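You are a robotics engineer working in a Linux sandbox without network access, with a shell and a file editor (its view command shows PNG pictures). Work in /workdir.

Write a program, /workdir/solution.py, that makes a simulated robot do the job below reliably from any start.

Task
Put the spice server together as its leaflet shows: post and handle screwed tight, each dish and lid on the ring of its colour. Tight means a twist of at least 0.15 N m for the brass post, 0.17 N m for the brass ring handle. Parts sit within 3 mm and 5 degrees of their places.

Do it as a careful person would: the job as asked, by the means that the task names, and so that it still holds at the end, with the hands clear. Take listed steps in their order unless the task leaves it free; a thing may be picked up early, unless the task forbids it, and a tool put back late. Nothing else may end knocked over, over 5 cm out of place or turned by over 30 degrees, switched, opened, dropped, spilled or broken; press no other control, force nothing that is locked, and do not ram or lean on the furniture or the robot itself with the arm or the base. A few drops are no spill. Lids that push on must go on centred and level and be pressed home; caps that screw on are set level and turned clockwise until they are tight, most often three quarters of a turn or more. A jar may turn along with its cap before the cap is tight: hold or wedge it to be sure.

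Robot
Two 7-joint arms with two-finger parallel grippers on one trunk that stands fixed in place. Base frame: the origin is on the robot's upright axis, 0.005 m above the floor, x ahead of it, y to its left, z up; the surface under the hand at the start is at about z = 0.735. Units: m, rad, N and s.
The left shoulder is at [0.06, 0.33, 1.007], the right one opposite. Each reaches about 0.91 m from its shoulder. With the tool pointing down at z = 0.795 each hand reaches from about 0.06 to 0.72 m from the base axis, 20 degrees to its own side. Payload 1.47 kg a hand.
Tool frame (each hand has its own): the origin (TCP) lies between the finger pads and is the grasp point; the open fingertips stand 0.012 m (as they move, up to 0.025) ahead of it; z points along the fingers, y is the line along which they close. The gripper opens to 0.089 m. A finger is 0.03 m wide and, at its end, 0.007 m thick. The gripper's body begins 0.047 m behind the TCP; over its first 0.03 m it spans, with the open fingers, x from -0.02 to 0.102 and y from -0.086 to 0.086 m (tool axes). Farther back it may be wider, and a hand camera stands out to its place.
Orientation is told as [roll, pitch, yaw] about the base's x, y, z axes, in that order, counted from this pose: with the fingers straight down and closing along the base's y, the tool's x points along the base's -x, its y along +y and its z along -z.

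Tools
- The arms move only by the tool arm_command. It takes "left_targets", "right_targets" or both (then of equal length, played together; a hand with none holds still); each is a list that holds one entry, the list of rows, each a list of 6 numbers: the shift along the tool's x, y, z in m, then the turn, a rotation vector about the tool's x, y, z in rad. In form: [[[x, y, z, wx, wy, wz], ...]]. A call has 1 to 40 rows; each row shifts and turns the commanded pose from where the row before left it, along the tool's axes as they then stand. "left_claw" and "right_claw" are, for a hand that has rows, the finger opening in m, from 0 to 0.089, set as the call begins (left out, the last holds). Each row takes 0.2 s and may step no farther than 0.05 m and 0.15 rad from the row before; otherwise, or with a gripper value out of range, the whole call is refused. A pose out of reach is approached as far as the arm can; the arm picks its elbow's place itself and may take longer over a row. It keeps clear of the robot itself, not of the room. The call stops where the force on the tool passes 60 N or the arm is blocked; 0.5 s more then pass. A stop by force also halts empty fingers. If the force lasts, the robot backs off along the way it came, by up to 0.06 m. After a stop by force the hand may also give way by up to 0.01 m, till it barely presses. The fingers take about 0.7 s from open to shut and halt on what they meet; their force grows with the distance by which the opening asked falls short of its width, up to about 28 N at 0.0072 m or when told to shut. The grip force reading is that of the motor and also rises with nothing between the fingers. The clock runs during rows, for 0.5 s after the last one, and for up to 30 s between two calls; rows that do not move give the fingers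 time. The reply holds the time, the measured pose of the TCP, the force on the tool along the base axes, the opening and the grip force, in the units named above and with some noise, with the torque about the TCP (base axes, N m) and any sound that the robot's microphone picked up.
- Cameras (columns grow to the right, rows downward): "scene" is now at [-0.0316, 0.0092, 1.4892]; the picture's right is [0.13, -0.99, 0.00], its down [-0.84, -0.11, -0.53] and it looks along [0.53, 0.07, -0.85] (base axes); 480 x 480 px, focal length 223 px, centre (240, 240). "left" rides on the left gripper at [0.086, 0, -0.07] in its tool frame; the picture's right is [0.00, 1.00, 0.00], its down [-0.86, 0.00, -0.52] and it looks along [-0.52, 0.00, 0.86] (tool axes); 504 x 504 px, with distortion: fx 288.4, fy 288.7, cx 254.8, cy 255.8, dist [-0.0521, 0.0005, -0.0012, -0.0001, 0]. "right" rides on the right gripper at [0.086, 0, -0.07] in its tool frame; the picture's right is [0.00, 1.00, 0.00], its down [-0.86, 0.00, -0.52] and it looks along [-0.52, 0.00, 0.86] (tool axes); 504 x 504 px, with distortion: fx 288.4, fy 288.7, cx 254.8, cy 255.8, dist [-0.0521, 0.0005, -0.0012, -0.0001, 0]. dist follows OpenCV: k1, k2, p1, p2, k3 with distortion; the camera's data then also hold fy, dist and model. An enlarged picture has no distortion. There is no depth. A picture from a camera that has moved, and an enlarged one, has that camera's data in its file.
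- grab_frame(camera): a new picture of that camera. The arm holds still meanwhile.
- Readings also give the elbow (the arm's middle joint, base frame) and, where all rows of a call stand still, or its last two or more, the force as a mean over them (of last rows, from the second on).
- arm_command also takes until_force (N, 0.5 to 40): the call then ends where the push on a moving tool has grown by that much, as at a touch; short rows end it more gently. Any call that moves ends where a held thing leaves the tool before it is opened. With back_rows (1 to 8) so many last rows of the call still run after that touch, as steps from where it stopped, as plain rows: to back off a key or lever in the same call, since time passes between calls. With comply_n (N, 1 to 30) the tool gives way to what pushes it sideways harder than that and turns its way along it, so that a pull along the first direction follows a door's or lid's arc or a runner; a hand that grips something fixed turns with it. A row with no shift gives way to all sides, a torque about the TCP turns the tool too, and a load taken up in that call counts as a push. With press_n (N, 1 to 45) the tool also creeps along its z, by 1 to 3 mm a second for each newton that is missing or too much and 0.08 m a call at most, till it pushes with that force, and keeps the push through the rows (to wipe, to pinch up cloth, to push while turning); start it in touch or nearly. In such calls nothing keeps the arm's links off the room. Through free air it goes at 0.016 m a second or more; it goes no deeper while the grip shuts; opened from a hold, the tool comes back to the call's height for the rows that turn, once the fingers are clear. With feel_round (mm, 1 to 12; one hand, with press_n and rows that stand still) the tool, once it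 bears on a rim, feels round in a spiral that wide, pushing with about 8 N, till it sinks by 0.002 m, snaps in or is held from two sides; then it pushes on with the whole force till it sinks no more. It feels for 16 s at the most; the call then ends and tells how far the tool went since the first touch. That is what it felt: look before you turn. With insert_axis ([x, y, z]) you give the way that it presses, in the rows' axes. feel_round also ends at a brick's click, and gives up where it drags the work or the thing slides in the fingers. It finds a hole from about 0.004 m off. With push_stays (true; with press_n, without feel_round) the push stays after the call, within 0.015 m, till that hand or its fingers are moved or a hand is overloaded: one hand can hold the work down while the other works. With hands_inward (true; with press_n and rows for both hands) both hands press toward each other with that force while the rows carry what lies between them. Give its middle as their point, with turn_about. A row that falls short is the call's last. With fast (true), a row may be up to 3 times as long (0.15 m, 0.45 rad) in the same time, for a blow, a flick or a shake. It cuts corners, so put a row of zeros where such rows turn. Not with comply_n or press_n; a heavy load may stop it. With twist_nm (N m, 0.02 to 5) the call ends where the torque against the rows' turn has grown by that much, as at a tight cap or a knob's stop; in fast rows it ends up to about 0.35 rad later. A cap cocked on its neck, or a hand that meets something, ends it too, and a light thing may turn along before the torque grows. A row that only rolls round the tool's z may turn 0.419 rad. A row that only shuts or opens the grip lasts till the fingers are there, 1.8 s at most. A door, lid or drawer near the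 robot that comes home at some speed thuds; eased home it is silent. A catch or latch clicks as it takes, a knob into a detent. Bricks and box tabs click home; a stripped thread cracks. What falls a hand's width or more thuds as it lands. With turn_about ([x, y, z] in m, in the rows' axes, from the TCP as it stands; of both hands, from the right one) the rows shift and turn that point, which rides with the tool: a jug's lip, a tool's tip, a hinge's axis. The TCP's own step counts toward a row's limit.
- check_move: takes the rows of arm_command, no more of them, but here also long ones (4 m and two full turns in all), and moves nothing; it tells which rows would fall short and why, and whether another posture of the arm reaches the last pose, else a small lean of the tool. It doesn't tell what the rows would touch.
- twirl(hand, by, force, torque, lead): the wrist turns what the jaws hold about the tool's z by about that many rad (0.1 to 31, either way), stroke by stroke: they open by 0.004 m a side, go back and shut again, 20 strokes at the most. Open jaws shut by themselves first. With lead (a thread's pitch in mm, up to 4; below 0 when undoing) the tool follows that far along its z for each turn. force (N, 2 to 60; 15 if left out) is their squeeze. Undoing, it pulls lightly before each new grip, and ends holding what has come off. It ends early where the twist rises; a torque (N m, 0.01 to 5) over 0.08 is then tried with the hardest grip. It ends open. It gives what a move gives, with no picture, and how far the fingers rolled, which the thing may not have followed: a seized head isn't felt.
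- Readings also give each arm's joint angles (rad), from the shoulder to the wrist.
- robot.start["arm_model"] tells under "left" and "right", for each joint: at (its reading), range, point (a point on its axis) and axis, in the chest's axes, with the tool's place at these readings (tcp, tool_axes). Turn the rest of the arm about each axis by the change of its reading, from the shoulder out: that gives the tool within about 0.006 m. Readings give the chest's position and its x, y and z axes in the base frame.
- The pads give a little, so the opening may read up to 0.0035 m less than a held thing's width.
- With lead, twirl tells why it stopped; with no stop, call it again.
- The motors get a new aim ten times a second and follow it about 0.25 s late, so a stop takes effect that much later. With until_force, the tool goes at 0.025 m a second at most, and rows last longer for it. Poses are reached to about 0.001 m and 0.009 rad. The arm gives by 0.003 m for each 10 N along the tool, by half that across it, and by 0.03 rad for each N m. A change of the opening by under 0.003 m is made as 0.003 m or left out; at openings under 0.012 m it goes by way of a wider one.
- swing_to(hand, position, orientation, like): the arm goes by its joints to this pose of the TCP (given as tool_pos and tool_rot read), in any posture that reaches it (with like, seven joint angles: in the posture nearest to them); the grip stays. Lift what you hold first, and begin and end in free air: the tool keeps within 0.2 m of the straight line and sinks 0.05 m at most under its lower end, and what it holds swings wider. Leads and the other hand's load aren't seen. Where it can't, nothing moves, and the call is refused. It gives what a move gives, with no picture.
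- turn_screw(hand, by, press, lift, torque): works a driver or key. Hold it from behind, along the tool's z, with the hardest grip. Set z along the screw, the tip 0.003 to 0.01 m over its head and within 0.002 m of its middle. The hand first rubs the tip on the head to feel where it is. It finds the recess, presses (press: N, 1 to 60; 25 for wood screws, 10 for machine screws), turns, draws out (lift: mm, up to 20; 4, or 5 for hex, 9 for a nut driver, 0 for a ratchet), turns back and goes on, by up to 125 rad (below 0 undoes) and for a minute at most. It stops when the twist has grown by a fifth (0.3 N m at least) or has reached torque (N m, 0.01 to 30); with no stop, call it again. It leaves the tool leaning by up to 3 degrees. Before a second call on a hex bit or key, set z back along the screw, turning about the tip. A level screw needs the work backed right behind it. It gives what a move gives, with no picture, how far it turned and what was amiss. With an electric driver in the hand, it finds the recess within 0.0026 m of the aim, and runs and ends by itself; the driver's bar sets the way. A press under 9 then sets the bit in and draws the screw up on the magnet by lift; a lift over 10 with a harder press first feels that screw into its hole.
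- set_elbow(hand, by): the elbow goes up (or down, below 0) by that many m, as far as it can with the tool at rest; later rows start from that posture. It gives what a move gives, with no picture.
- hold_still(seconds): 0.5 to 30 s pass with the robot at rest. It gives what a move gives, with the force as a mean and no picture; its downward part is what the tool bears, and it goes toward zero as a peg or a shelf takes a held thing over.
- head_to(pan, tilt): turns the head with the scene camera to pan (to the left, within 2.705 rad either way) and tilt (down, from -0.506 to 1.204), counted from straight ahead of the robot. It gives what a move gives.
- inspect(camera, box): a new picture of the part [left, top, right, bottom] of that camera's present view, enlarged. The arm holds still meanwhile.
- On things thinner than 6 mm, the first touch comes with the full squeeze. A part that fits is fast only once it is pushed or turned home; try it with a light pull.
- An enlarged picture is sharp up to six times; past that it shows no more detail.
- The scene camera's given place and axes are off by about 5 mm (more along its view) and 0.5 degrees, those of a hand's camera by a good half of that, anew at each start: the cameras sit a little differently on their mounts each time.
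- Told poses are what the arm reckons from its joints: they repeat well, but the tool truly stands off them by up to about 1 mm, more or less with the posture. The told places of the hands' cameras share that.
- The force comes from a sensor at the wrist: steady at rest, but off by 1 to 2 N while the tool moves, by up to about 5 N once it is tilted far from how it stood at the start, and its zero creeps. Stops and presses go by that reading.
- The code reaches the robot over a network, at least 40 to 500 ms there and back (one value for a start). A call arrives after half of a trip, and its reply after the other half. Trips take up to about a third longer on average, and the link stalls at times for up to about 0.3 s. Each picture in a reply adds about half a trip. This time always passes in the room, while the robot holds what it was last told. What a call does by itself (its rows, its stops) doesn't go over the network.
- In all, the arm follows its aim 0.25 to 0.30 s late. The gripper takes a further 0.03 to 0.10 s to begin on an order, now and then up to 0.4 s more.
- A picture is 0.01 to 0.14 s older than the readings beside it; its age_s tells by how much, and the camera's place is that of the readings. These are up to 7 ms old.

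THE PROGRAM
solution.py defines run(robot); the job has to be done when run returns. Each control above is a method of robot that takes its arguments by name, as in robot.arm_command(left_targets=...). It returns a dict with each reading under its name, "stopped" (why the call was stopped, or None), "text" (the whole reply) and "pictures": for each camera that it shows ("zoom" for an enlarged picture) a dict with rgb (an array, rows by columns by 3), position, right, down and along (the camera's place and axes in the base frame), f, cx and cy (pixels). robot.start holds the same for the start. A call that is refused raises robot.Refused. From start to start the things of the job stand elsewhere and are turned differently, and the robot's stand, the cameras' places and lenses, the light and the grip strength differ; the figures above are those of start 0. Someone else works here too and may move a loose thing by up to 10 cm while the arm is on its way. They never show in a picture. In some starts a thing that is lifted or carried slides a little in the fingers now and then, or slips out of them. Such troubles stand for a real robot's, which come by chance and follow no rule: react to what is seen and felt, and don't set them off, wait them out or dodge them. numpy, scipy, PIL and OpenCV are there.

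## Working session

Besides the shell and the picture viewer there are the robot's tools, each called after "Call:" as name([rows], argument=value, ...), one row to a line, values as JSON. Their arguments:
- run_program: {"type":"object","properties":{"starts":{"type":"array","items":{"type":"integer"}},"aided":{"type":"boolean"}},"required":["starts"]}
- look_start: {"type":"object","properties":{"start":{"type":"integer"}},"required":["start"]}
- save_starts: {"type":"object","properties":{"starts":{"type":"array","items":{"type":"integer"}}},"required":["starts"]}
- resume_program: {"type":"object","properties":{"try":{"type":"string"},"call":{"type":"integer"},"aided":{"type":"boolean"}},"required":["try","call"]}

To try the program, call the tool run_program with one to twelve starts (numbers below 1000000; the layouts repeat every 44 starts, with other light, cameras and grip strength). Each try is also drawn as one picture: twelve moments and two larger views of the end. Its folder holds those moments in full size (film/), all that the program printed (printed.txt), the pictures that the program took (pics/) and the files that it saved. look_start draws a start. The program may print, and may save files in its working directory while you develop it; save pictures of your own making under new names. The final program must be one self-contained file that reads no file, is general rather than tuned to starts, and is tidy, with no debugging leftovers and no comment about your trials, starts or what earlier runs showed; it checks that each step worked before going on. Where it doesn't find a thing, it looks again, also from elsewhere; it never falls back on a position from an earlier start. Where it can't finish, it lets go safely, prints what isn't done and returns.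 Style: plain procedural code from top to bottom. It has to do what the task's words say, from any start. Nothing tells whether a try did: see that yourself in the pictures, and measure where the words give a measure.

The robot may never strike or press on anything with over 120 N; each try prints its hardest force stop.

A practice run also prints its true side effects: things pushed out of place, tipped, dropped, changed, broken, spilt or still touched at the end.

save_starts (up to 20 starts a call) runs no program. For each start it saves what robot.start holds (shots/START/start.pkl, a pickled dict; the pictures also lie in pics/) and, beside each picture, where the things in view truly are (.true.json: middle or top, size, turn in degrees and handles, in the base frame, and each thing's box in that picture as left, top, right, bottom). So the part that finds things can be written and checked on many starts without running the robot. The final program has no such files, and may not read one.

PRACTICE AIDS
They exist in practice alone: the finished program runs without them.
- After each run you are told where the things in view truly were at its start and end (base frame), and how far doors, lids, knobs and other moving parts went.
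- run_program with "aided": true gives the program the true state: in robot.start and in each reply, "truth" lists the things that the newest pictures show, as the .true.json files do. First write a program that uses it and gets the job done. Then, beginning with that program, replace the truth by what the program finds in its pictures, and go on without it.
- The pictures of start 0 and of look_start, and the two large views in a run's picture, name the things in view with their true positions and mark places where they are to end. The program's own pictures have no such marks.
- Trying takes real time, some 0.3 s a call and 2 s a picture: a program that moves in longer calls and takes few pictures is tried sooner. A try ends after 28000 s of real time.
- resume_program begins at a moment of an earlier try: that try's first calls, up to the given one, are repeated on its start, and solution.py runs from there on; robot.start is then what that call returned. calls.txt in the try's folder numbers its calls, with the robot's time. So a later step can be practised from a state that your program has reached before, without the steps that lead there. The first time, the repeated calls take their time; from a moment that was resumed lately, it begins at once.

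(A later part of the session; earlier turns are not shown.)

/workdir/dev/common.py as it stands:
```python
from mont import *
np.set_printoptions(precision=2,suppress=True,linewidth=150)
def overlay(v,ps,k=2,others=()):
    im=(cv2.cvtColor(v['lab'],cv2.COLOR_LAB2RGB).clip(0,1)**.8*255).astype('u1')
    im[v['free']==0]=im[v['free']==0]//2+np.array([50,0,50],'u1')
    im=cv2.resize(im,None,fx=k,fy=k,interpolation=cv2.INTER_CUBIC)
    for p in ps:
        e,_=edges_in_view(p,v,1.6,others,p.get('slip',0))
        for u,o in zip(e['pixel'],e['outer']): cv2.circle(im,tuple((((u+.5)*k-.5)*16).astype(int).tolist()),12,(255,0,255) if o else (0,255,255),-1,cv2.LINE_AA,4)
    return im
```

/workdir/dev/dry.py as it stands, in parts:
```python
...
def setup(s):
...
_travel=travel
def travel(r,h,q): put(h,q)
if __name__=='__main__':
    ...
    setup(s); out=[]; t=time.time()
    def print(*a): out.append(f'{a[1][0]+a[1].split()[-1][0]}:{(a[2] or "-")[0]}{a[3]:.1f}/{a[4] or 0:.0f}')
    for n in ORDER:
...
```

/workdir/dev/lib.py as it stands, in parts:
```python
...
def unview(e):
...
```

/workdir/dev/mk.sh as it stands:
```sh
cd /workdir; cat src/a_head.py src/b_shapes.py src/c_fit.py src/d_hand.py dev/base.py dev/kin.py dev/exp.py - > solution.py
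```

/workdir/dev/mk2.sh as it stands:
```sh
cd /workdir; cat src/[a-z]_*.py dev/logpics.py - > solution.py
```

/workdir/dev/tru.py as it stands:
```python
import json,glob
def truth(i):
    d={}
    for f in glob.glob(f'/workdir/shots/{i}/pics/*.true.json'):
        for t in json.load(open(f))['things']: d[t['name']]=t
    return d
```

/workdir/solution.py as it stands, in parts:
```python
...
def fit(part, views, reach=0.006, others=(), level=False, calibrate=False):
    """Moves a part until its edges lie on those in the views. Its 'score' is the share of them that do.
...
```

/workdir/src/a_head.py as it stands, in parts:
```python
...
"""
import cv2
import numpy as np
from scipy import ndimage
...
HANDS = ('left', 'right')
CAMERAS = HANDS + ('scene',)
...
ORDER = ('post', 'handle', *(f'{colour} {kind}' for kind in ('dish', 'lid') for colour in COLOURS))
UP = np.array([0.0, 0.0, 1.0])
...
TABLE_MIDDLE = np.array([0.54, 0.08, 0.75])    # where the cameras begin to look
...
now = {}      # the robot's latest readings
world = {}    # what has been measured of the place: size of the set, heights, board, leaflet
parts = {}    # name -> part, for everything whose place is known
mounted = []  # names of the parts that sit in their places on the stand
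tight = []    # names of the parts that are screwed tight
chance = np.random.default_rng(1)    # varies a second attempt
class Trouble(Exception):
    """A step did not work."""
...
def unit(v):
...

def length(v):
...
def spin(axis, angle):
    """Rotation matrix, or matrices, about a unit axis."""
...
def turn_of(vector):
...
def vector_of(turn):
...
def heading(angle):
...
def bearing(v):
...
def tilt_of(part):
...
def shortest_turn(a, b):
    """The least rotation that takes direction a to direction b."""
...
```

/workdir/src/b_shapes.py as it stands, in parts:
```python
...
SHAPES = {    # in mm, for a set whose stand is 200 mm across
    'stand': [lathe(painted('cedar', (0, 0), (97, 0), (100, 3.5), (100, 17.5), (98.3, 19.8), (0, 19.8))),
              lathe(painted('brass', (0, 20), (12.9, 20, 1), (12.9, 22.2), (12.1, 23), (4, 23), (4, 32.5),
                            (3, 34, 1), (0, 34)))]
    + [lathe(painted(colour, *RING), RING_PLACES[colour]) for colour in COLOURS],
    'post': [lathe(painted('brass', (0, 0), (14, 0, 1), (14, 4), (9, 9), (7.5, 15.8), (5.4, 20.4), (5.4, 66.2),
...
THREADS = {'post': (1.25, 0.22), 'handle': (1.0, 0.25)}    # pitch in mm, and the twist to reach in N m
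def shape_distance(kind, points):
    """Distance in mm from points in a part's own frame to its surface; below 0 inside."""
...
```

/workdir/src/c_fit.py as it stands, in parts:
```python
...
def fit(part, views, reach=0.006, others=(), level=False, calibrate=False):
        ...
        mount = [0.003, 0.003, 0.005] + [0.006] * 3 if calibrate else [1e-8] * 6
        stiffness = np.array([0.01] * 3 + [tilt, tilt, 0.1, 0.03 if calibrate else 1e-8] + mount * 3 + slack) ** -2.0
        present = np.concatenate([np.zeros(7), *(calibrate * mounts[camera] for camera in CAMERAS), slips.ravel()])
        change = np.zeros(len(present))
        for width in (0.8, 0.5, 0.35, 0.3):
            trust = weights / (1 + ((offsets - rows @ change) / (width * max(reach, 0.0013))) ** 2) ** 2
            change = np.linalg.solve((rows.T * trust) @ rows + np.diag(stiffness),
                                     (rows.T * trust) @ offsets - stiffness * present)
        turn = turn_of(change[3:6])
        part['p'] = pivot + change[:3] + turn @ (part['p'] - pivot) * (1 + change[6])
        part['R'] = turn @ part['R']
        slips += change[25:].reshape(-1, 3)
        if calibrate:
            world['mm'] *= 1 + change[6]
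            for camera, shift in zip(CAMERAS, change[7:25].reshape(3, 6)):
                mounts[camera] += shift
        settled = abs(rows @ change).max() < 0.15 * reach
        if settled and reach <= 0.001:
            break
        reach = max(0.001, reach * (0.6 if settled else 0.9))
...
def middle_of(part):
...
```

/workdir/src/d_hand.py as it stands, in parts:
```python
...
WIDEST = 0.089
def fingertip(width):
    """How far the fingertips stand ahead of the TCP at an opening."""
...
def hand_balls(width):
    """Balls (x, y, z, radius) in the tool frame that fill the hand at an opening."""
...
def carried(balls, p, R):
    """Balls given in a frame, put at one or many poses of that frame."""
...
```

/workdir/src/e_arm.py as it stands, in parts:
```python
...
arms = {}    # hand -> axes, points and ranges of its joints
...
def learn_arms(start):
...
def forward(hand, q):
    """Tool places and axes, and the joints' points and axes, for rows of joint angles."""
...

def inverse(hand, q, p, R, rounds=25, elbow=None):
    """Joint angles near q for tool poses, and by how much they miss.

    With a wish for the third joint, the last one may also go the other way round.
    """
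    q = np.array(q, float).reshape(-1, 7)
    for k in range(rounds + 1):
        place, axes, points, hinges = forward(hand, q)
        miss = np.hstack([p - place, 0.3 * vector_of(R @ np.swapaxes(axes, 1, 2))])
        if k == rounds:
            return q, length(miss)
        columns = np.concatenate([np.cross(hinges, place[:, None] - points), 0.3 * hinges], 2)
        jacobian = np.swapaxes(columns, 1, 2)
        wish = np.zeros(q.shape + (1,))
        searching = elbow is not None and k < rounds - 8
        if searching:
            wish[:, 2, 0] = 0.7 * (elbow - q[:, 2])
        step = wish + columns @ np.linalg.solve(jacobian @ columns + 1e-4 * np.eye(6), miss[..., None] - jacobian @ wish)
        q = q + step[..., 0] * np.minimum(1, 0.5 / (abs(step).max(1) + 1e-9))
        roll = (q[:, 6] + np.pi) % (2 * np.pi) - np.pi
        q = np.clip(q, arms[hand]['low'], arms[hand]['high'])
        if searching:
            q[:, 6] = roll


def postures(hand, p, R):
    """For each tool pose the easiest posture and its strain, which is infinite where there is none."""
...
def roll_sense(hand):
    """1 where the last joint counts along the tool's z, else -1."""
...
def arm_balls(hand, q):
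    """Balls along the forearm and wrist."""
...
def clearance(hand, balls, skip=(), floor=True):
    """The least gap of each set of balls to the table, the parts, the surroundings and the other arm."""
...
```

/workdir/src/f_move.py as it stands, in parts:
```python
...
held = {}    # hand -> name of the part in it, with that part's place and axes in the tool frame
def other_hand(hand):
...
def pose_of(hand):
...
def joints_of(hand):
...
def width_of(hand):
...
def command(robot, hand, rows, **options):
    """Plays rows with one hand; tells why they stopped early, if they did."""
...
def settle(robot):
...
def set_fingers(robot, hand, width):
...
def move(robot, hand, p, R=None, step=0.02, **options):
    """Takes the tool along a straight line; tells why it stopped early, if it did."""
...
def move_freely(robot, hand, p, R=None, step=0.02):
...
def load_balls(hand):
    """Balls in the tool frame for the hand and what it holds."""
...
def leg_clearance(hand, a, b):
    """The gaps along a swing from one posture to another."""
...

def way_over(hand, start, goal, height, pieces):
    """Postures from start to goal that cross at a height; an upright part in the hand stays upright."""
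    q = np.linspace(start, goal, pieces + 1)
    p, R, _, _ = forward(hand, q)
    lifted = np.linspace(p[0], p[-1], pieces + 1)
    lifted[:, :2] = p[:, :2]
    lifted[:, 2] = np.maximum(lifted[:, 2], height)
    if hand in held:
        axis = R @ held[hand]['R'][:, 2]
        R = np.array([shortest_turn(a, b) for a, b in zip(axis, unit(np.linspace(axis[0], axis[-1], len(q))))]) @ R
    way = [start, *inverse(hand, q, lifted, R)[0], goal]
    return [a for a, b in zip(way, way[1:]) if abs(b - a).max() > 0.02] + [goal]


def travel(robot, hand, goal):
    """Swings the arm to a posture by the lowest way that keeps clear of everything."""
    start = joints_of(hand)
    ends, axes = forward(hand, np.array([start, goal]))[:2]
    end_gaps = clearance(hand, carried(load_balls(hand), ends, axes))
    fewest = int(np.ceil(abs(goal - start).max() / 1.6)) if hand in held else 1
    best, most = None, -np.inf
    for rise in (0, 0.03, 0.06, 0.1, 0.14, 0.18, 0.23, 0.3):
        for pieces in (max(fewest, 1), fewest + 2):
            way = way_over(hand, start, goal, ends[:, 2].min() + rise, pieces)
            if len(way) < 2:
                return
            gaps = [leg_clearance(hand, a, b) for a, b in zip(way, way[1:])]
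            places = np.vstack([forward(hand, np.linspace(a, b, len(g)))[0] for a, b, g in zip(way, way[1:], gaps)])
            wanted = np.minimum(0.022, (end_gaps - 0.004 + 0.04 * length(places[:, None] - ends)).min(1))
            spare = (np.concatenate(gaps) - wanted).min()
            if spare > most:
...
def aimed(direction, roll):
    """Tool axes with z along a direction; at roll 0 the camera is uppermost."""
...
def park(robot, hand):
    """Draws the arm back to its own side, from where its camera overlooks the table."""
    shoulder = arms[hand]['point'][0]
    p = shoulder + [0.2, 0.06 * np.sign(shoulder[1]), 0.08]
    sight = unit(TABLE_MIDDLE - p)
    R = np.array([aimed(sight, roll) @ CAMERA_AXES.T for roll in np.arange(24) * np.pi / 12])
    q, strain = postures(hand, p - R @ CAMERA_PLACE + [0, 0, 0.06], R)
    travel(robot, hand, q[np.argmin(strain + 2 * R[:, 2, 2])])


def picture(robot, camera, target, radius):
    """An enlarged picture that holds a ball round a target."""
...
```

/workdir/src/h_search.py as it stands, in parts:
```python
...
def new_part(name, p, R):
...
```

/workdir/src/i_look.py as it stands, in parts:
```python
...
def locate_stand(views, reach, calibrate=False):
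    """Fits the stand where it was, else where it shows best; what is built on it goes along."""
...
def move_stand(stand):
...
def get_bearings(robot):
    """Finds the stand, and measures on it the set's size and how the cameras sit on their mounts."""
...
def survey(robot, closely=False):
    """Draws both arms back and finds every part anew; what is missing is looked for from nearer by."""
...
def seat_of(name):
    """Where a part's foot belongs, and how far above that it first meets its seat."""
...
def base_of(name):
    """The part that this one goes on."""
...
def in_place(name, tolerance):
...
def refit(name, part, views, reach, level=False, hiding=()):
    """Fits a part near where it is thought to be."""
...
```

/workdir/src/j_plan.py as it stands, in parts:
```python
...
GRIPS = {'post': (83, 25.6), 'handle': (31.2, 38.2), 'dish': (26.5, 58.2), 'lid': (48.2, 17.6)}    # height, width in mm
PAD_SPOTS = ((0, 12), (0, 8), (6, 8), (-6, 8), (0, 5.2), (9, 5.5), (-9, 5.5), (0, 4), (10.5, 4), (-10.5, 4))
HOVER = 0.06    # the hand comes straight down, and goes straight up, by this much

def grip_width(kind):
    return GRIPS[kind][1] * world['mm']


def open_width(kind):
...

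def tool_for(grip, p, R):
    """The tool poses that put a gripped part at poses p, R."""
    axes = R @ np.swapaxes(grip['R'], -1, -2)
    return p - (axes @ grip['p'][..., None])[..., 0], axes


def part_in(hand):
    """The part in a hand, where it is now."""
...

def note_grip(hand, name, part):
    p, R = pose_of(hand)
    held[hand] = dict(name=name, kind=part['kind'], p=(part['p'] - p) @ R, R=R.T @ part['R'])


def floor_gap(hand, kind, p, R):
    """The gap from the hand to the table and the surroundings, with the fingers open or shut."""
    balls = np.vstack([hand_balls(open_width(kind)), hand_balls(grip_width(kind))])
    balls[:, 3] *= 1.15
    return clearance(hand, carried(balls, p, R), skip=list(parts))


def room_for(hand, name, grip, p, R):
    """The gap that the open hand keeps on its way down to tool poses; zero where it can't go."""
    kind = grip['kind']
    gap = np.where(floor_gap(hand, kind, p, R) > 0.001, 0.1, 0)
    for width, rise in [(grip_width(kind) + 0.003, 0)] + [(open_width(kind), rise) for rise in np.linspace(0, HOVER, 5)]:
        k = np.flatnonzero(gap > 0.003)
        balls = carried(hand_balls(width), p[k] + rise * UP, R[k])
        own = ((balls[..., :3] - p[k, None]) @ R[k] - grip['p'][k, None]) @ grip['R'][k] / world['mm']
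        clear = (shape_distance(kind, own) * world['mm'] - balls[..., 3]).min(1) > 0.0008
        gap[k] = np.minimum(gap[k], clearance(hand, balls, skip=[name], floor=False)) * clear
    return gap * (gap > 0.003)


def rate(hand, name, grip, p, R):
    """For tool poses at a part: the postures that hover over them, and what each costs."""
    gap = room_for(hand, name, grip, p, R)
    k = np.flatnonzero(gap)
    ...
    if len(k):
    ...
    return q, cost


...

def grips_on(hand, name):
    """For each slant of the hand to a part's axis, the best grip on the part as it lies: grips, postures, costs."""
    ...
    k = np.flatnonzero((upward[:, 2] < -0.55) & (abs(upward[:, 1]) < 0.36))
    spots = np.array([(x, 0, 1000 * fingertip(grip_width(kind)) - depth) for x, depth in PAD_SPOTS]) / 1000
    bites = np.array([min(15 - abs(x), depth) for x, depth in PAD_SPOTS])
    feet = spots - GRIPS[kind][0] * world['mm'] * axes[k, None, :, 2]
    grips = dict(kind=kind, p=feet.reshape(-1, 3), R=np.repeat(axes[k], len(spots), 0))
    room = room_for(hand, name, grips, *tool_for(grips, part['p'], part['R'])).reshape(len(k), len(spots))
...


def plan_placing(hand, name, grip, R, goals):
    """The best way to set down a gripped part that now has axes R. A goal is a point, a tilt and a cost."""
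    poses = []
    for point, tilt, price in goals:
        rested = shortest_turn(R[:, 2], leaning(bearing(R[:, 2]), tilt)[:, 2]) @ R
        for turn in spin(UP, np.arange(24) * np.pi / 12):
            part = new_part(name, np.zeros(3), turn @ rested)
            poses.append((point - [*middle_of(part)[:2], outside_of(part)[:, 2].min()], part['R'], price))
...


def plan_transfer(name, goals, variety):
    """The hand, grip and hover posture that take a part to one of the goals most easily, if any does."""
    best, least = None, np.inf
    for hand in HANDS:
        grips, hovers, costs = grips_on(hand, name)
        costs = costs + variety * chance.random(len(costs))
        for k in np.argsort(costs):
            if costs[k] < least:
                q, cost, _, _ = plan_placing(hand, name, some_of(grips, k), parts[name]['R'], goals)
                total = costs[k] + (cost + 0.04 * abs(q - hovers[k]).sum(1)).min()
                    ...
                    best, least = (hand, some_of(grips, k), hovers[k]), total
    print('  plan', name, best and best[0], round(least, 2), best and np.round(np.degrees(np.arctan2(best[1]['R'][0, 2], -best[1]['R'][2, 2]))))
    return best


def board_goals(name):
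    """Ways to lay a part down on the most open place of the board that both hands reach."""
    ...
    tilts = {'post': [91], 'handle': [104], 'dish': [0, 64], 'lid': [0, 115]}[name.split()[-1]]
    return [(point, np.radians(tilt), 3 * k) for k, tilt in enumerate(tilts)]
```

```bash
cd /workdir && python3 - <<'E'
p='src/j_plan.py'; s=open(p).read()
a=s.index("GRIPS = "); b=s.index("PAD_SPOTS")
s=s[:a]+"""# where a part can be gripped: height and width there in mm, and a cost
WAISTS = {'post': ((83, 25.6, 0), (49, 10.8, 0.3), (30, 10.8, 1)), 'handle': ((31.2, 38.2, 0), (5.5, 24, 0.3)),
          'dish': ((26.5, 58.2, 0),), 'lid': ((48.2, 17.6, 0),)}
# where it can touch the pads: mm from their middle line and from their tips
"""+s[b:]
a=s.index("def grip_width"); b=s.index("def tool_for")
s=s[:a]+s[b:]
s=s.replace("""def note_grip(hand, name, part):
    p, R = pose_of(hand)
    held[hand] = dict(name=name, kind=part['kind'], p=(part['p'] - p) @ R, R=R.T @ part['R'])
""","""def note_grip(hand, part):
    p, R = pose_of(hand)
    held[hand].update(p=(part['p'] - p) @ R, R=R.T @ part['R'])
""")
s=s.replace("def floor_gap(hand, kind, p, R):","def floor_gap(hand, grip, p, R):").replace("[hand_balls(open_width(kind)), hand_balls(grip_width(kind))]","[hand_balls(grip['open']), hand_balls(grip['shut'])]")
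s=s.replace("""    kind = grip['kind']
    gap = np.where(floor_gap(hand, kind, p, R) > 0.001, 0.1, 0)
    for width, rise in [(grip_width(kind) + 0.003, 0)] + [(open_width(kind), rise) for rise in np.linspace(0, HOVER, 5)]:
        k = np.flatnonzero(gap > 0.003)
""","""    gap = np.where(floor_gap(hand, grip, p, R) > 0.001, 0.1, 0)
    for width, rise in [(grip['shut'] + 0.003, 0)] + [(grip['open'], rise) for rise in np.linspace(0, HOVER, 5)]:
        k = np.flatnonzero(gap > 0.002)
""").replace("shape_distance(kind, own)","shape_distance(grip['kind'], own)").replace("return gap * (gap > 0.003)","return gap * (gap > 0.002)")
s=s.replace("def room_for(hand, name, grip,","def room_for(hand, grip,").replace("skip=[name], floor=False","skip=[grip['name']], floor=False").replace("room_for(hand, name, grip","room_for(hand, grip").replace("rate(hand, name, grip","rate(hand, grip")
s=s.replace("def grips_on(hand, name):","def grips_on(hand, name, height, width, play):")
s=s.replace("GRIPS[kind][0] * world['mm']","height * world['mm']")
s=s.replace("grips = dict(kind=kind, p=feet.reshape(-1, 3), R=np.repeat(axes[k], len(spots), 0))","grips = dict(name=name, kind=kind, shut=width * world['mm'], open=width * world['mm'] + play,\n                 p=feet.reshape(-1, 3), R=np.repeat(axes[k], len(spots), 0))")
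s=s.replace("def plan_placing(hand, name, grip, R, goals):","def plan_placing(hand, grip, R, goals):").replace("part = new_part(name, np.zeros(3), turn @ rested)","part = new_part(grip['name'], np.zeros(3), turn @ rested)")
s=s.replace("""    for hand in HANDS:
        grips, hovers, costs = grips_on(hand, name)
        costs = costs + variety * chance.random(len(costs))
""","""    for play, (height, width, price), hand in product((0.014, 0.005), WAISTS[parts[name]['kind']], HANDS):
        price += 2 * (play < 0.01)
        if price >= least:
            continue
        grips, hovers, costs = grips_on(hand, name, height, width, play)
        costs = costs + price + variety * chance.random(len(costs))
""").replace("plan_placing(hand, name, some_of","plan_placing(hand, some_of")
s=s.replace("-best[1]['R'][2, 2]))))","-best[1]['R'][2, 2]))), best and (round(best[1]['shut'] * 1e3), round(best[1]['open'] * 1e3)))")
open(p,'w').write(s)
p='src/a_head.py'; s=open(p).read()
s=s.replace("import cv2\n","from itertools import product\n\nimport cv2\n")
open(p,'w').write(s)
E
cat > src/k_carry.py <<'E'
# ---------------------------------------------------------------- picking up and setting down

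def close_up(robot, hand, part):
    return picture(robot, hand, middle_of(part), 0.075 if part['kind'] == 'post' else 0.05)


def rise(robot, hand, height):
    move_freely(robot, hand, pose_of(hand)[0] + height * UP, step=0.008)


def lower(robot, hand, p, step=0.002):
    """Goes to a place until the tool meets something; tells how far above that place it ended."""
    move(robot, hand, p, step=step, until_force=4)
    return pose_of(hand)[0][2] - p[2]


def check_hold(hand):
    if not -0.005 < width_of(hand) - held[hand]['shut'] < 0.003:
        raise Trouble(f"the {held[hand]['name']} is not in the fingers as it should be")


def pick_up(robot, hand, grip, hover):
    name = grip['name']
    park(robot, other_hand(hand))
    set_fingers(robot, hand, grip['open'])
    travel(robot, hand, hover)
    views = []
    for height in (0.025, 0.016):
        settle(robot)
        views.append(close_up(robot, hand, parts[name]))
        parts[name] = refit(name, parts[name], views[-1:], 0.008)
        parts[name] = refit(name, parts[name], views, 0.002)
        p, R = tool_for(grip, parts[name]['p'], parts[name]['R'])
        p[2] += np.clip(0.001 - floor_gap(hand, grip, p, R), 0, 0.0015)
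        if floor_gap(hand, grip, p, R) < -0.0005 or clearance(hand, carried(hand_balls(grip['open']), p, R), [name], False) < 0:
            raise Trouble(f'there is no room for this grip on the {name}')
        move_freely(robot, hand, np.append(p[:2], pose_of(hand)[0][2]), R)
        if lower(robot, hand, p + height * UP, 0.005) > 0.004:
            raise Trouble(f'the hand met something over the {name}')
    short = lower(robot, hand, p)
    if short > 0.003:
        raise Trouble(f'the hand met something beside the {name}')
    if now['stopped']:
        rise(robot, hand, 0.0005 + max(0, fingertip(grip['shut']) - fingertip(grip['open'])))
    set_fingers(robot, hand, 0)
    held[hand] = dict(grip)
    note_grip(hand, parts.pop(name))
    check_hold(hand)
    rise(robot, hand, HOVER)
    sight_load(robot, hand, 0.008)


def sight_load(robot, hand, reach):
    """Measures how the part sits in the fingers."""
    settle(robot)
    check_hold(hand)
    part = part_in(hand)
    note_grip(hand, refit(held[hand]['name'], part, [close_up(robot, hand, part)], reach))


def sight_seat(robot, hand):
    """Where the held part's seat is, as the same camera sees it."""
    name = held[hand]['name']
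    base = base_of(name)
    view = picture(robot, hand, middle_of(parts['stand']), 0.14)
    stand = dict(parts['stand'], p=np.append(parts['stand']['p'][:2], world['level']))
    move_stand(refit('stand', stand, [view], 0.005, True, [part_in(hand)]))
    if base == 'stand':
        return seat_of(name)[0]
    part = dict(parts[base], p=seat_of(base)[0], R=np.eye(3))
    parts[base] = refit(base, part, [close_up(robot, hand, part)], 0.004, True, [part_in(hand)])
    return seat_of(name)[0] + parts[base]['p'] - part['p']


def hover_over(robot, hand, goals, variety):
    """Carries the held part over the easiest of its goals, and tells the part's pose there."""
    q, cost, places, axes = plan_placing(hand, held[hand], part_in(hand)['R'], goals)
    cost = cost + 0.04 * abs(q - joints_of(hand)).sum(1) + variety * chance.random(len(q))
    if not np.isfinite(cost.min()):
        raise Trouble(f"the {held[hand]['name']} can't be set down from this grip")
    k = np.argmin(cost)
    travel(robot, hand, q[k])
    return places[k], axes[k]


def release(robot, hand):
    part, grip = part_in(hand), held.pop(hand)
    parts[grip['name']] = part
    set_fingers(robot, hand, max(grip['open'], width_of(hand) + 0.005))
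    rise(robot, hand, HOVER)


def put_on_board(robot, hand):
    p, R = hover_over(robot, hand, board_goals(held[hand]['name']), 0)
    lower(robot, hand, tool_for(held[hand], p, R)[0] - 0.004 * UP)
    release(robot, hand)


def line_up(robot, hand, height):
    """Holds the part upright over its seat, by eye; tells the seat's place."""
    for _ in range(5):
        sight_load(robot, hand, 0.005)
        seat, part = sight_seat(robot, hand), part_in(hand)
        off = part['p'] - seat - height * UP
        p, R = tool_for(held[hand], seat + height * UP, shortest_turn(part['R'][:, 2], UP) @ part['R'])
        print('   line up', np.round(off * 1e3, 1), round(np.degrees(tilt_of(part)), 1))
        if off[2] > 0.004:
            move_freely(robot, hand, p + off[2] * UP, R, 0.006)
            lower(robot, hand, p, 0.005)
            continue
        move_freely(robot, hand, p, R, 0.003)
        if length(off[:2]) < 0.0012 and tilt_of(part) < 0.025:
            return seat
    raise Trouble(f"the {held[hand]['name']} does not stay over its seat")


def put_in_seat(robot, hand, variety):
    name = held[hand]['name']
    seat, entry = seat_of(name)
    hover_over(robot, hand, [(seat, 0, 0)], variety)
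    deep_enough = entry - 0.002 if name in THREADS else 0.002
    for _ in range(3):
        seat = line_up(robot, hand, entry + 0.005)
        lower(robot, hand, pose_of(hand)[0] - (entry + 0.007) * UP, 0.0015)
        print('   lowered', np.round((part_in(hand)['p'] - seat) * 1e3, 1), now['stopped'])
        if part_in(hand)['p'][2] - seat[2] > deep_enough:
            command(robot, hand, np.zeros((2, 6)), press_n=8, feel_round=3, insert_axis=(-UP @ pose_of(hand)[1]).tolist())
            print('   felt', np.round((part_in(hand)['p'] - seat) * 1e3, 1), now['text'][:300])
        sight_load(robot, hand, 0.004)
        off = part_in(hand)['p'] - seat
        print('   seated', np.round(off * 1e3, 1), round(np.degrees(tilt_of(part_in(hand))), 1))
        if off[2] < deep_enough and tilt_of(part_in(hand)) < 0.07:
            break
        rise(robot, hand, entry + 0.006 - off[2])
    else:
        raise Trouble(f'the {name} does not go into its seat')
    release(robot, hand)
    settle(robot)
    parts[name] = refit(name, parts[name], [close_up(robot, hand, parts[name])], 0.005)
    print('   released', np.round((parts[name]['p'] - seat_of(name)[0]) * 1e3, 1), round(np.degrees(tilt_of(parts[name])), 1))
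    if not in_place(name, 0.0028):
        raise Trouble(f'the {name} does not sit right')
    mounted.append(name)


def mount(robot, name, variety):
    """Brings a part to its seat; by way of the open board where no one grip serves at both ends."""
    if name not in parts:
        raise Trouble(f'the {name} is not to be seen')
    for _ in range(3):
        plan = plan_transfer(name, [(seat_of(name)[0], 0, 0)], variety)
        if plan:
            pick_up(robot, *plan)
            put_in_seat(robot, plan[0], variety)
            return
        plan = plan_transfer(name, board_goals(name), variety)
        if not plan:
            raise Trouble(f'there is no room to grip the {name}')
        pick_up(robot, *plan)
        put_on_board(robot, plan[0])
    raise Trouble(f"the {name}'s seat is out of reach")


E
cat > src/l_screw.py <<'E'
# ---------------------------------------------------------------- screwing

QUARTER = np.pi / 2
TURNING_GRIPS = {'post': (83, 25.6), 'handle': (33, 38.2)}    # height and greatest width in mm


def turning_pose(name, start, angle):
    """The tool's pose, with the fingers round a screwed part, at an angle clockwise from its start axes."""
    height, width = TURNING_GRIPS[name]
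    R = spin(-UP, angle) @ start
    return parts[name]['p'] + height * world['mm'] * UP - (fingertip(width * world['mm']) - 0.010) * R[..., 2], R


def plan_strokes(name):
    """The hand, its axes and its hover postures for the longest stroke round a part; leaning if reach is short."""
    angles = np.arange(-52, 53) * np.pi / 60
    balls = hand_balls(TURNING_GRIPS[name][1] * world['mm'] + 0.014)
    best, most = None, QUARTER
    for lean, hand in product((0, 0.1, 0.2, 0.3, 0.45, 0.6), HANDS):
        if most > np.pi and lean:
            break
        away = heading(bearing(parts[name]['p'] - arms[hand]['point'][0]))
        rolls = (0, np.pi) if lean else np.arange(24) * np.pi / 12
        p, R = turning_pose(name, np.array([aimed(np.sin(lean) * away - np.cos(lean) * UP, roll) for roll in rolls]), 0)
        middles, strain = postures(hand, p + 0.045 * UP, R)
        k = np.argmin(strain + abs(middles[:, 6]))
        if not np.isfinite(strain[k]):
            continue
        p, R = turning_pose(name, R[k], angles)
        high, miss = inverse(hand, middles[k] + np.outer(angles, np.eye(7)[6]) * roll_sense(hand), p + 0.045 * UP, R)
        fine = ((miss < 3e-4) & (high[:, 3] > 0.6) & (clearance(hand, carried(balls, p, R), ['post', name]) > 0.012)
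                & (clearance(hand, arm_balls(hand, high)) > 0.02))
        run = np.flatnonzero(fine & (np.cumsum(~fine) == np.cumsum(~fine)[len(fine) // 2]))
        merit = np.ptp(angles[run]) - 0.2 * lean - 0.02 * strain[k] if len(run) else 0
        if merit > most:
            best, most = (hand, R[run[0]], angles[run] - angles[run[0]], high[run]), merit
    if best is None:
        raise Trouble(f'the {name} is too far away to be turned')
    return best


def turn(robot, hand, name, angle, pace, pitch=0.0, **options):
    """Turns the tool clockwise round a part's axis, following its thread; tells why it stopped early, if it did."""
    p, R = pose_of(hand)
    count = int(np.clip(np.ceil(abs(angle) / pace), 1, 40))
    step = angle / count
    arm = p - parts[name]['p']
    shift = spin(-UP, step) @ arm - arm - UP * pitch * step / (2 * np.pi)
    stop = command(robot, hand, [[*shift @ R, *(-step * UP) @ R]] * count, **options)
    print('     turn', round(angle, 2), options, stop, np.round(now[hand + '_wrist_torque'], 3), np.round(now[hand + '_contact_force'], 1), width_of(hand), np.round(pose_of(hand)[0] * 1e3, 1), joints_of(hand)[6])
    return stop


def angle_reached(hand, start, limit):
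    """How far the tool has turned clockwise from its start axes, on a stroke of at most this angle."""
    turned = pose_of(hand)[1] @ start.T
    return (-bearing(turned[:, 0]) - limit / 2 + np.pi) % (2 * np.pi) - np.pi + limit / 2


def take_hold(robot, name, hand, start, angles, hovers):
    """Brings the open fingers round a part on its stud; tells the stroke's angle at which they stand."""
    park(robot, other_hand(hand))
    set_fingers(robot, hand, TURNING_GRIPS[name][1] * world['mm'] + 0.014)
    angle = 0 if name == 'post' else (bearing(start[:, 1]) - bearing(parts[name]['R'][:, 0])) % QUARTER
    travel(robot, hand, hovers[np.argmin(abs(angles - angle))])
    settle(robot)
    parts[name] = refit(name, parts[name], [close_up(robot, hand, parts[name])], 0.005)
    p, R = turning_pose(name, start, angle)
    move_freely(robot, hand, p + 0.042 * UP, R, 0.005)
    if lower(robot, hand, p, 0.004) > 0.003:
        raise Trouble(f'the hand met something over the {name}')
    return angle


def screw_tight(robot, name):
    """Turns a part stroke by stroke until it twice bears more than the twist asked for."""
    hand, start, angles, hovers = plan_strokes(name)
    end = angles[-1] // QUARTER * QUARTER
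    pitch, twist = THREADS[name][0] * world['mm'], THREADS[name][1]
    angle = take_hold(robot, name, hand, start, angles, hovers)
    print('  strokes', hand, angles[-1], np.arccos(-start[2, 2]))
    opening, turned, snug, borne = width_of(hand), 0, False, 0
    while borne < 2:
        if turned > 60:
            raise Trouble(f'the {name} does not get tight')
        set_fingers(robot, hand, 0)
        if width_of(hand) < 0.002:
            raise Trouble(f'the {name} is not between the fingers')
        if snug:
            stop = turn(robot, hand, name, min(end - angle, 0.8), 0.02, twist_nm=twist, press_n=8)
            borne = borne + 1 if stop else 0
        else:
            stop = turn(robot, hand, name, end - angle, 0.14, pitch, twist_nm=0.08)
        snug = bool(stop)
        reached = angle_reached(hand, start, end)
        parts[name]['p'] = parts[name]['p'] - UP * pitch * (reached - angle) / (2 * np.pi)
        parts[name]['p'][2] = max(parts[name]['p'][2], seat_of(name)[0][2] - 0.001)
        parts[name]['R'] = spin(-UP, reached - angle) @ parts[name]['R']
        turned += max(reached - angle, 1)
        print('    turned', round(turned, 2), round(reached - angle, 3), np.round((parts[name]['p'] - seat_of(name)[0]) * 1e3, 1))
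        set_fingers(robot, hand, opening)
        angle = (reached + 0.1) % QUARTER - 0.1
        if borne < 2:
            if reached - angle > 0.1 and turn(robot, hand, name, angle - reached, 0.145):
                raise Trouble(f'the open hand could not turn back round the {name}')
            move_freely(robot, hand, *turning_pose(name, start, angle), 0.003)
    rise(robot, hand, 0.045)
    settle(robot)
    parts[name] = refit(name, parts[name], [close_up(robot, hand, parts[name])], 0.005)
    print('   screwed', np.round((parts[name]['p'] - seat_of(name)[0]) * 1e3, 1))
    locate_stand([picture(robot, camera, middle_of(parts['stand']), 0.16) for camera in CAMERAS], 0.01)
    tight.append(name)


E
cat > src/m_run.py <<'E'
# ---------------------------------------------------------------- the job

def free_hands(robot):
    """Lays down what the hands hold and lifts them clear."""
    for hand in HANDS:
        settle(robot)
        if hand in held and width_of(hand) < 0.002:
            del held[hand]
        if hand not in held and width_of(hand) < 0.075:
            set_fingers(robot, hand, width_of(hand) + 0.004)
        if clearance(hand, carried(load_balls(hand), *pose_of(hand))) < 0.025:
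            move(robot, hand, pose_of(hand)[0] + 0.05 * UP, step=0.008)
        if hand in held:
            put_on_board(robot, hand)


def undone():
    return [name for name in ORDER if name not in (tight if name in THREADS else mounted)]


def run(robot):
    now.update(robot.start)
    learn_arms(robot.start)
    world.update(level=TABLE_MIDDLE[2], mm=0.001, surveyed=False)
    get_bearings(robot)
    failures = []
    while len(failures) < 3:
        name = None
        try:
            free_hands(robot)
            survey(robot)
            print('survey', now['time_s'], {n: round(p.get('sure', 0), 2) for n, p in parts.items()}, mounted)
            if not undone():
                return
            for name in undone():
                print(name, now['time_s'])
                if name not in mounted:
                    mount(robot, name, failures.count(name))
                if name in THREADS:
                    screw_tight(robot, name)
        except Trouble as why:
            print(f'Trying again: {why}.')
            failures.append(name)
    print('Not done:', ', '.join(undone()))
E
python3 - <<'E'
p='/workdir/src/f_move.py'; s=open(p).read()
s=s.replace("""    travel(robot, hand, q[np.argmin(strain + 2 * R[:, 2, 2])])
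""","""    goal = q[np.argmin(strain + 2 * R[:, 2, 2])]
    if abs(goal - joints_of(hand)).max() > 0.15:
        travel(robot, hand, goal)
        set_fingers(robot, hand, WIDEST)
""")
open(p,'w').write(s)
E
cat > dev/logpics.py <<'E'


import pickle, copy, time as _time
LOG=[]; STATES=[]
_mv=make_view
def make_view(picture,camera,tool=None,width=None):
    LOG.append((dict(picture,rgb=cv2.imencode('.png',picture['rgb'])[1]),camera,tool,width,copy.deepcopy((world,parts,mounts,held,mounted,tight,{k:v for k,v in now.items() if k not in('pictures','text')}))))
    v=_mv(picture,camera,tool,width); v['id']=len(LOG)-1; return v
_run=run
def run(robot):
    t=_time.time()
    try: _run(robot)
    finally:
        pickle.dump(LOG,open('log.pkl','wb')); print('real',round(_time.time()-t),'cpu',round(_time.process_time()),'pics',len(LOG))
E
sed -i 's/{a\[4\] or 0:.0f}/{a[4] or 0:.0f}{a[5] if " " not in a[1] else ""}/' dev/dry.py
sh dev/mk2.sh </dev/null; (OMP_NUM_THREADS=1 python3 dev/dry.py 25 29 38 39 0 7 > /tmp/a.txt 2>&1 & OMP_NUM_THREADS=1 python3 dev/dry.py 15 16 20 36 43 > /tmp/b.txt 2>&1; wait); sort -n /tmp/a.txt /tmp/b.txt | sed 's/ yd.*//'
cat > dev/t6.py <<'E'
__name__='x'
exec(open('/workdir/dev/dry.py').read())
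for s in (1,3,11,18,20,43,37,42):
    setup(s); o=[]
    for n in THREADS:
        parts[n]=new_part(n,seat_of(n)[0],np.eye(3))
        try: h,st,an,_=plan_strokes(n); o.append((h,round(float(np.arccos(min(1,-st[2,2]))),2),round(float(an[-1]),2)))
        except Trouble as e: o.append(e)
    print(s,parts['stand']['p'],o)
E
python3 dev/t6.py
```

```text
                    ~~~~^^^^^^^^
                    ~~~~^^^^^^^^
    for h in HANDS: park(None,h)
    for h in HANDS: park(None,h)
    setup(s); out=[]; t=time.time()
    setup(s); out=[]; t=time.time()
    ~~~~~^^^
    ~~~~~^^^
  File "/workdir/dev/dry.py", line 19, in setup
  File "/workdir/dev/dry.py", line 19, in setup
  File "/workdir/dev/dry.py", line 27, in <module>
  File "/workdir/dev/dry.py", line 27, in <module>
  File "<string>", line 641, in command
  File "<string>", line 641, in command
  File "<string>", line 642, in command
  File "<string>", line 642, in command
  File "<string>", line 652, in set_fingers
  File "<string>", line 652, in set_fingers
  File "<string>", line 752, in park
  File "<string>", line 752, in park
AttributeError: 'NoneType' object has no attribute 'Refused'
AttributeError: 'NoneType' object has no attribute 'Refused'
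AttributeError: 'NoneType' object has no attribute 'arm_command'
AttributeError: 'NoneType' object has no attribute 'arm_command'
During handling of the above exception, another exception occurred:
During handling of the above exception, another exception occurred:
Traceback (most recent call last):
Traceback (most recent call last):
Traceback (most recent call last):
Traceback (most recent call last):Traceback (most recent call last):
  File "<string>", line 641, in command
AttributeError: 'NoneType' object has no attribute 'arm_command'

During handling of the above exception, another exception occurred:

Traceback (most recent call last):
  File "/workdir/dev/t6.py", line 4, in <module>
    setup(s); o=[]
    ~~~~~^^^
  File "<string>", line 19, in setup
  File "<string>", line 752, in park
  File "<string>", line 652, in set_fingers
  File "<string>", line 642, in command
AttributeError: 'NoneType' object has no attribute 'Refused'
```

```bash
cd /workdir && sed -i 's/^def travel(r,h,q): put(h,q)/def travel(r,h,q): put(h,q)\ndef set_fingers(r,h,w): now[h+"_width"]=w/' dev/dry.py
(OMP_NUM_THREADS=1 python3 dev/dry.py 25 29 38 39 0 7 > /tmp/a.txt 2>&1 & OMP_NUM_THREADS=1 python3 dev/dry.py 15 16 20 36 43 > /tmp/b.txt 2>&1; wait); cat /tmp/a.txt /tmp/b.txt | sed 's/ yd.*//' | tail -12; python3 dev/t6.py 2>&1 | tail -8
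```

```text
    if not plan_transfer(n,[(seat_of(n)[0],0,0)],0): plan_transfer(n,board_goals(n),0)
           ~~~~~~~~~~~~~^^^^^^^^^^^^^^^^^^^^^^^^^^^
  File "<string>", line 1245, in plan_transfer
  File "<string>", line 1207, in grips_on
NameError: name 'grip_width' is not defined
Traceback (most recent call last):
  File "/workdir/dev/dry.py", line 32, in <module>
    if not plan_transfer(n,[(seat_of(n)[0],0,0)],0): plan_transfer(n,board_goals(n),0)
           ~~~~~~~~~~~~~^^^^^^^^^^^^^^^^^^^^^^^^^^^
  File "<string>", line 1245, in plan_transfer
  File "<string>", line 1207, in grips_on
NameError: name 'grip_width' is not defined
1 [0.54 0.12 0.74] [('right', 0.0, 5.45), ('right', 0.0, 5.45)]
3 [0.7  0.06 0.75] [('left', 0.0, 5.39), ('left', 0.3, 2.93)]
11 [0.68 0.1  0.76] [('left', 0.0, 5.45), ('left', 0.0, 5.45)]
18 [0.71 0.15 0.74] [('left', 0.0, 5.45), ('left', 0.0, 5.45)]
20 [0.69 0.12 0.76] [('left', 0.0, 5.45), ('left', 0.0, 5.45)]
43 [0.68 0.13 0.75] [('left', 0.0, 5.45), ('left', 0.0, 5.45)]
37 [0.66 0.12 0.74] [('left', 0.0, 5.45), ('left', 0.0, 5.45)]
42 [0.48 0.15 0.74] [('right', 0.0, 5.45), ('right', 0.0, 5.45)]
```

```bash
cd /workdir && sed -i "s/fingertip(grip_width(kind))/fingertip(width * world['mm'])/" src/j_plan.py && sh dev/mk2.sh </dev/null
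(OMP_NUM_THREADS=1 python3 dev/dry.py 25 29 38 39 0 7 > /tmp/a.txt 2>&1 & OMP_NUM_THREADS=1 python3 dev/dry.py 15 16 20 36 43 > /tmp/b.txt 2>&1; wait); cat /tmp/a.txt /tmp/b.txt | sed 's/ yd.*//' | tail -12
```

```text
25 20 pp:-inf/0None pp:l0.9/-78(10, 24) hh:-inf/0None hh:-inf/0None
29 19 pp:-inf/0None pp:l1.5/78(11, 25) hh:-inf/0None hh:r1.1/-91(25, 39)
38 24 pp:-inf/0None pp:l1.1/78(11, 25) hh:l1.8/104(37, 51)
39 20 pp:l3.3/-52(24, 29) hh:l1.9/-78(36, 50)
0 23 pp:-inf/0None pp:r0.8/-65(12, 26) hh:-inf/0None hh:r1.1/-52(26, 40)
7 17 pp:l0.9/-65(25, 39) hh:-inf/0None hh:r1.1/-91(24, 38)
15 16 pp:r0.8/-39(26, 40) hh:-inf/0None hh:l1.0/-91(24, 38)
16 18 pp:l0.8/-65(27, 41) hh:-inf/0None hh:l0.9/-65(25, 39)
20 22 pp:l1.1/91(26, 40) hh:-inf/0None hh:l2.2/-104(25, 39)
36 20 pp:l0.8/-65(25, 39) hh:-inf/0None hh:l1.4/-104(24, 38)
43 18 pp:l1.5/-65(26, 40) hh:r5.5/104(39, 44)
```

Call:
run_program(starts=[1])

```text
start 1: the program ran to its end; ended at 99 s after 62 calls; force stops 0; side effects: server post is still touched; picture: runs/016_start1/film.png
truly, at the start (base frame, m): round cedar stand middle [0.535, 0.117, 0.761], turned -97.0 degrees; blue salt dish middle [0.55, 0.354, 0.76], turned -87.0 degrees; small blue cone lid middle [0.556, -0.145, 0.77], turned 20.0 degrees; green cumin dish middle [0.67, 0.344, 0.76], turned 27.0 degrees; small green cone lid middle [0.407, -0.122, 0.77], turned 138.0 degrees; yellow paprika dish middle [0.421, 0.393, 0.76], turned -129.0 degrees; small yellow cone lid middle [0.384, 0.161, 0.77], turned 50.0 degrees; brass post middle [0.408, -0.001, 0.758], turned 50.0 degrees; brass ring handle middle [0.366, 0.291, 0.753], turned 119.0 degrees; grey wooden board middle [0.493, 0.123, 0.739], turned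 -97.0 degrees
truly, at the end (base frame, m): round cedar stand middle [0.535, 0.117, 0.761], turned -97.0 degrees; blue salt dish middle [0.55, 0.354, 0.76], turned -87.0 degrees; small blue cone lid middle [0.556, -0.145, 0.77], turned 20.0 degrees; green cumin dish middle [0.67, 0.344, 0.76], turned 27.0 degrees; small green cone lid middle [0.407, -0.122, 0.77], turned 138.0 degrees; yellow paprika dish middle [0.421, 0.393, 0.76], turned -129.0 degrees; small yellow cone lid middle [0.384, 0.161, 0.77], turned 50.0 degrees; brass post middle [0.408, -0.001, 0.818], turned 39.0 degrees; brass ring handle middle [0.366, 0.291, 0.753], turned 119.0 degrees; grey wooden board middle [0.493, 0.123, 0.739], turned -97.0 degrees; red napkin middle [0.717, -0.224, 0.758], its own corners [[0.775, -0.139, 0.735], [0.698, -0.192, 0.734], [0.689, -0.335, 0.734], [0.775, -0.191, 0.734]], 17% lying open; crank knob middle [0.568, -0.381, 0.749], turned -97.0 degrees; spice server leaflet middle [0.869, 0.091, 0.866], turned -90.0 degrees
survey 56.9 {'stand': 0, 'blue dish': np.float64(0.43), 'blue lid': np.float64(0.53), 'green dish': np.float64(0.5), 'green lid': np.float64(0.68), 'yellow dish': np.float64(0.58), 'yellow lid': np.float64(0.77), 'handle': np.float64(0.78), 'post': np.float64(0.84)} []
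post 56.9
  plan post left 0.95 78.0 (24, 38)
    refit post 0.93 0.95 1.0 [-1.1 -0.6 -0.8] 1.4 17
    refit post 0.92 0.95 1.0 [-0. -0. -0.] 0.2 17
    refit post 0.88 0.93 1.0 [ 0.2  0.  -0.2] 3.8 18
    refit post 0.92 0.93 2.0 [-0.2 -0.1  0. ] 1.8 18
    refit post 0.97 0.88 0.71 [0.7 0.4 0.5] 4.5 19
Trying again: there is no clear way for the arm.
Trying again: the post can't be set down from this grip.
Trying again: the post can't be set down from this grip.
Not done: post, handle, yellow dish, green dish, blue dish, yellow lid, green lid, blue lid
real 92 cpu 27 pics 20
```

```bash
cd /workdir && cat >> dev/lib.py <<'E'
import copy,re
def load(run):
    global LOG
    d=glob.glob(f'/workdir/runs/{run}')[0]; LOG=pickle.load(open(d+'/log.pkl','rb'))
    learn_arms(pickle.load(open(f"/workdir/shots/{int(d.split('start')[1])%44}/start.pkl",'rb'))); return LOG
def state(i):
    w,p,m,h,mo,ti,n=copy.deepcopy(LOG[i][4])
    for a,b in ((world,w),(parts,p),(mounts,m),(held,h),(now,n)): a.clear(); a.update(b)
    mounted[:]=mo; tight[:]=ti
    v=unview(LOG[i]); v['id']=i; return v
def axis_off(a,b): return round(float(np.degrees(np.arccos(min(1,a['R'][:,2]@b['R'][:,2])))),2)
E
cat > dev/t7.py <<'E'
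exec(open('/workdir/dev/lib.py').read())
load('016_start1')
v17=state(17); a=fit(parts['post'],[v17],.008); v18=state(18); b=fit(parts['post'],[v18],.008); print(axis_off(a,b),np.degrees(vector_of(a['R'].T@b['R'])))
v=state(19); p=part_in('left'); f=fit(p,[v],.008); print(np.degrees(vector_of(p['R'].T@f['R']))); note_grip('left',f)
hand='left'
q, cost, places, axes = plan_placing(hand, held[hand], part_in(hand)['R'], [(seat_of('post')[0],0,0)])
print(cost); cost+=0.04 * abs(q - joints_of(hand)).sum(1); goal=q[np.argmin(cost)]; start=joints_of(hand); print(start,goal)
ends, axes = forward(hand, np.array([start, goal]))[:2]; print(ends)
for rise in (0,.1,.18):
  for pieces in (2,4):
    way=way_over(hand,start,goal,ends[:,2].min()+rise,pieces); print(rise,pieces,[round(float(leg_clearance(hand,a,b).min()),3) for a,b in zip(way,way[1:])])
print(np.array(way)); print(forward(hand,np.array(way))[0])
print(plan_placing(hand, held[hand], part_in(hand)['R'], board_goals('post'))[1])
E
python3 dev/t7.py
```

```text
0.09 [ 0.09  0.   -3.99]
[-0.46 -0.17 -4.52]
[ inf  inf  inf  inf  inf  inf  inf  inf  inf  inf  inf  inf  inf 0.15 0.2  0.28 0.44  inf  inf  inf  inf  inf 0.89 0.38]
[0.58 0.17 0.06 2.28 0.38 0.63 1.22] [-0.05  0.79  0.    1.49  1.01  1.83 -2.42]
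[[0.42 0.02 0.84]
 [0.54 0.13 0.9 ]]
0 2 [0.051, 0.049]
0 4 [0.048, -0.966, 0.024, 0.024]
0.1 2 [0.057, 0.082, 0.082, 0.051]
0.1 4 [0.057, 0.093, 0.095, 0.092, 0.077, 0.051]
0.18 2 [0.057, 0.123, -0.857, 0.051]
0.18 4 [0.057, 0.131, 0.13, 0.147, 0.131, 0.051]
[[ 0.58  0.17  0.06  2.28  0.38  0.63  1.22]
 [ 0.61 -0.08 -0.    2.02  0.26  1.12  1.38]
 [ 0.46 -0.22  0.19  2.24 -0.04  0.8   1.47]
 [ 0.21 -0.35  0.37  2.55  2.69  0.38 -1.83]
 [-0.15  0.33  0.14  2.1   1.47  1.67 -2.25]
 [-0.07  0.62  0.01  1.46  1.06  1.94 -2.24]
 [-0.05  0.79  0.    1.49  1.01  1.83 -2.42]]
[[0.42 0.02 0.84]
 [0.42 0.02 1.02]
 [0.45 0.04 1.02]
 [0.47 0.06 1.02]
 [0.51 0.09 1.02]
 [0.54 0.13 1.02]
 [0.54 0.13 0.9 ]]
[inf inf inf inf inf inf inf inf inf inf inf inf inf inf inf inf inf inf inf inf inf inf inf inf]
```

```bash
cd /workdir && python3 - <<'E'
def sub(p,*pairs):
    s=open(p).read()
    for a,b in pairs:
        assert a in s,(p,a); s=s.replace(a,b)
    open(p,'w').write(s)
open('dev/sub.py','w').write('''def sub(p,*pairs):
    p='/workdir/src/'+p; s=open(p).read()
    for a,b in pairs:
        assert a in s,(p,a); s=s.replace(a,b)
    open(p,'w').write(s)
def between(p,a,b,new):
    p='/workdir/src/'+p; s=open(p).read(); i=s.index(a); j=s.index(b,i) if b else len(s)
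    open(p,'w').write(s[:i]+new+s[j:])
''')
sub('src/c_fit.py',("""        turn = turn_of(change[3:6])
""","""        turn = turn_of(change[3:6])
        if len(SHAPES[part['kind']]) == 1:
            turn = shortest_turn(part['R'][:, 2], turn @ part['R'][:, 2])
"""))
sub('src/e_arm.py',("rounds=25, elbow=None):","rounds=25, elbow=None, lever=0.3):"),("0.3 * vector_of(R @","lever * vector_of(R @"),("0.3 * hinges]","lever * hinges]"),
("and by how much they miss.\n","and by how much they miss; a turn counts as on a lever.\n"))
sub('src/f_move.py',("""    if hand in held:
        axis = R @ held[hand]['R'][:, 2]
        R = np.array([shortest_turn(a, b) for a, b in zip(axis, unit(np.linspace(axis[0], axis[-1], len(q))))]) @ R
    way = [start, *inverse(hand, q, lifted, R)[0], goal]
""","""    if holds_upright(hand):
        R = np.array([shortest_turn(axis, UP) for axis in R @ held[hand]['R'][:, 2]]) @ R
    way = [start, *inverse(hand, q, lifted, R, 10, lever=0.3 if holds_upright(hand) else 0.03)[0], goal]
"""),("""def way_over(""","""def holds_upright(hand):
    return hand in held and (pose_of(hand)[1] @ held[hand]['R'])[2, 2] > 0.99


def way_over("""),
("/ 1.6)) if hand in held else 1","/ 1.6)) if holds_upright(hand) else 1"),("(max(fewest, 1), fewest + 2)","(max(fewest, 1), fewest + 1, fewest + 3)"))
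sub('src/j_plan.py',("""    poses = []
""","""    poses, closing = [], R @ grip['R'][1]
    R = shortest_turn(closing, unit(closing * [1, 1, 0])) @ R
"""),("return [(point, np.radians(tilt), 3 * k)","return [(point + 0.003 * UP, np.radians(tilt), 3 * k)"))
sub('src/k_carry.py',("[0] - 0.004 * UP)\n    release","[0] - 0.007 * UP)\n    release"))
sub('src/m_run.py',("round(p.get('sure', 0), 2)","round(float(p.get('sure', 0)), 2)"))
E
sh dev/mk2.sh </dev/null
```

```text
(no output)
```

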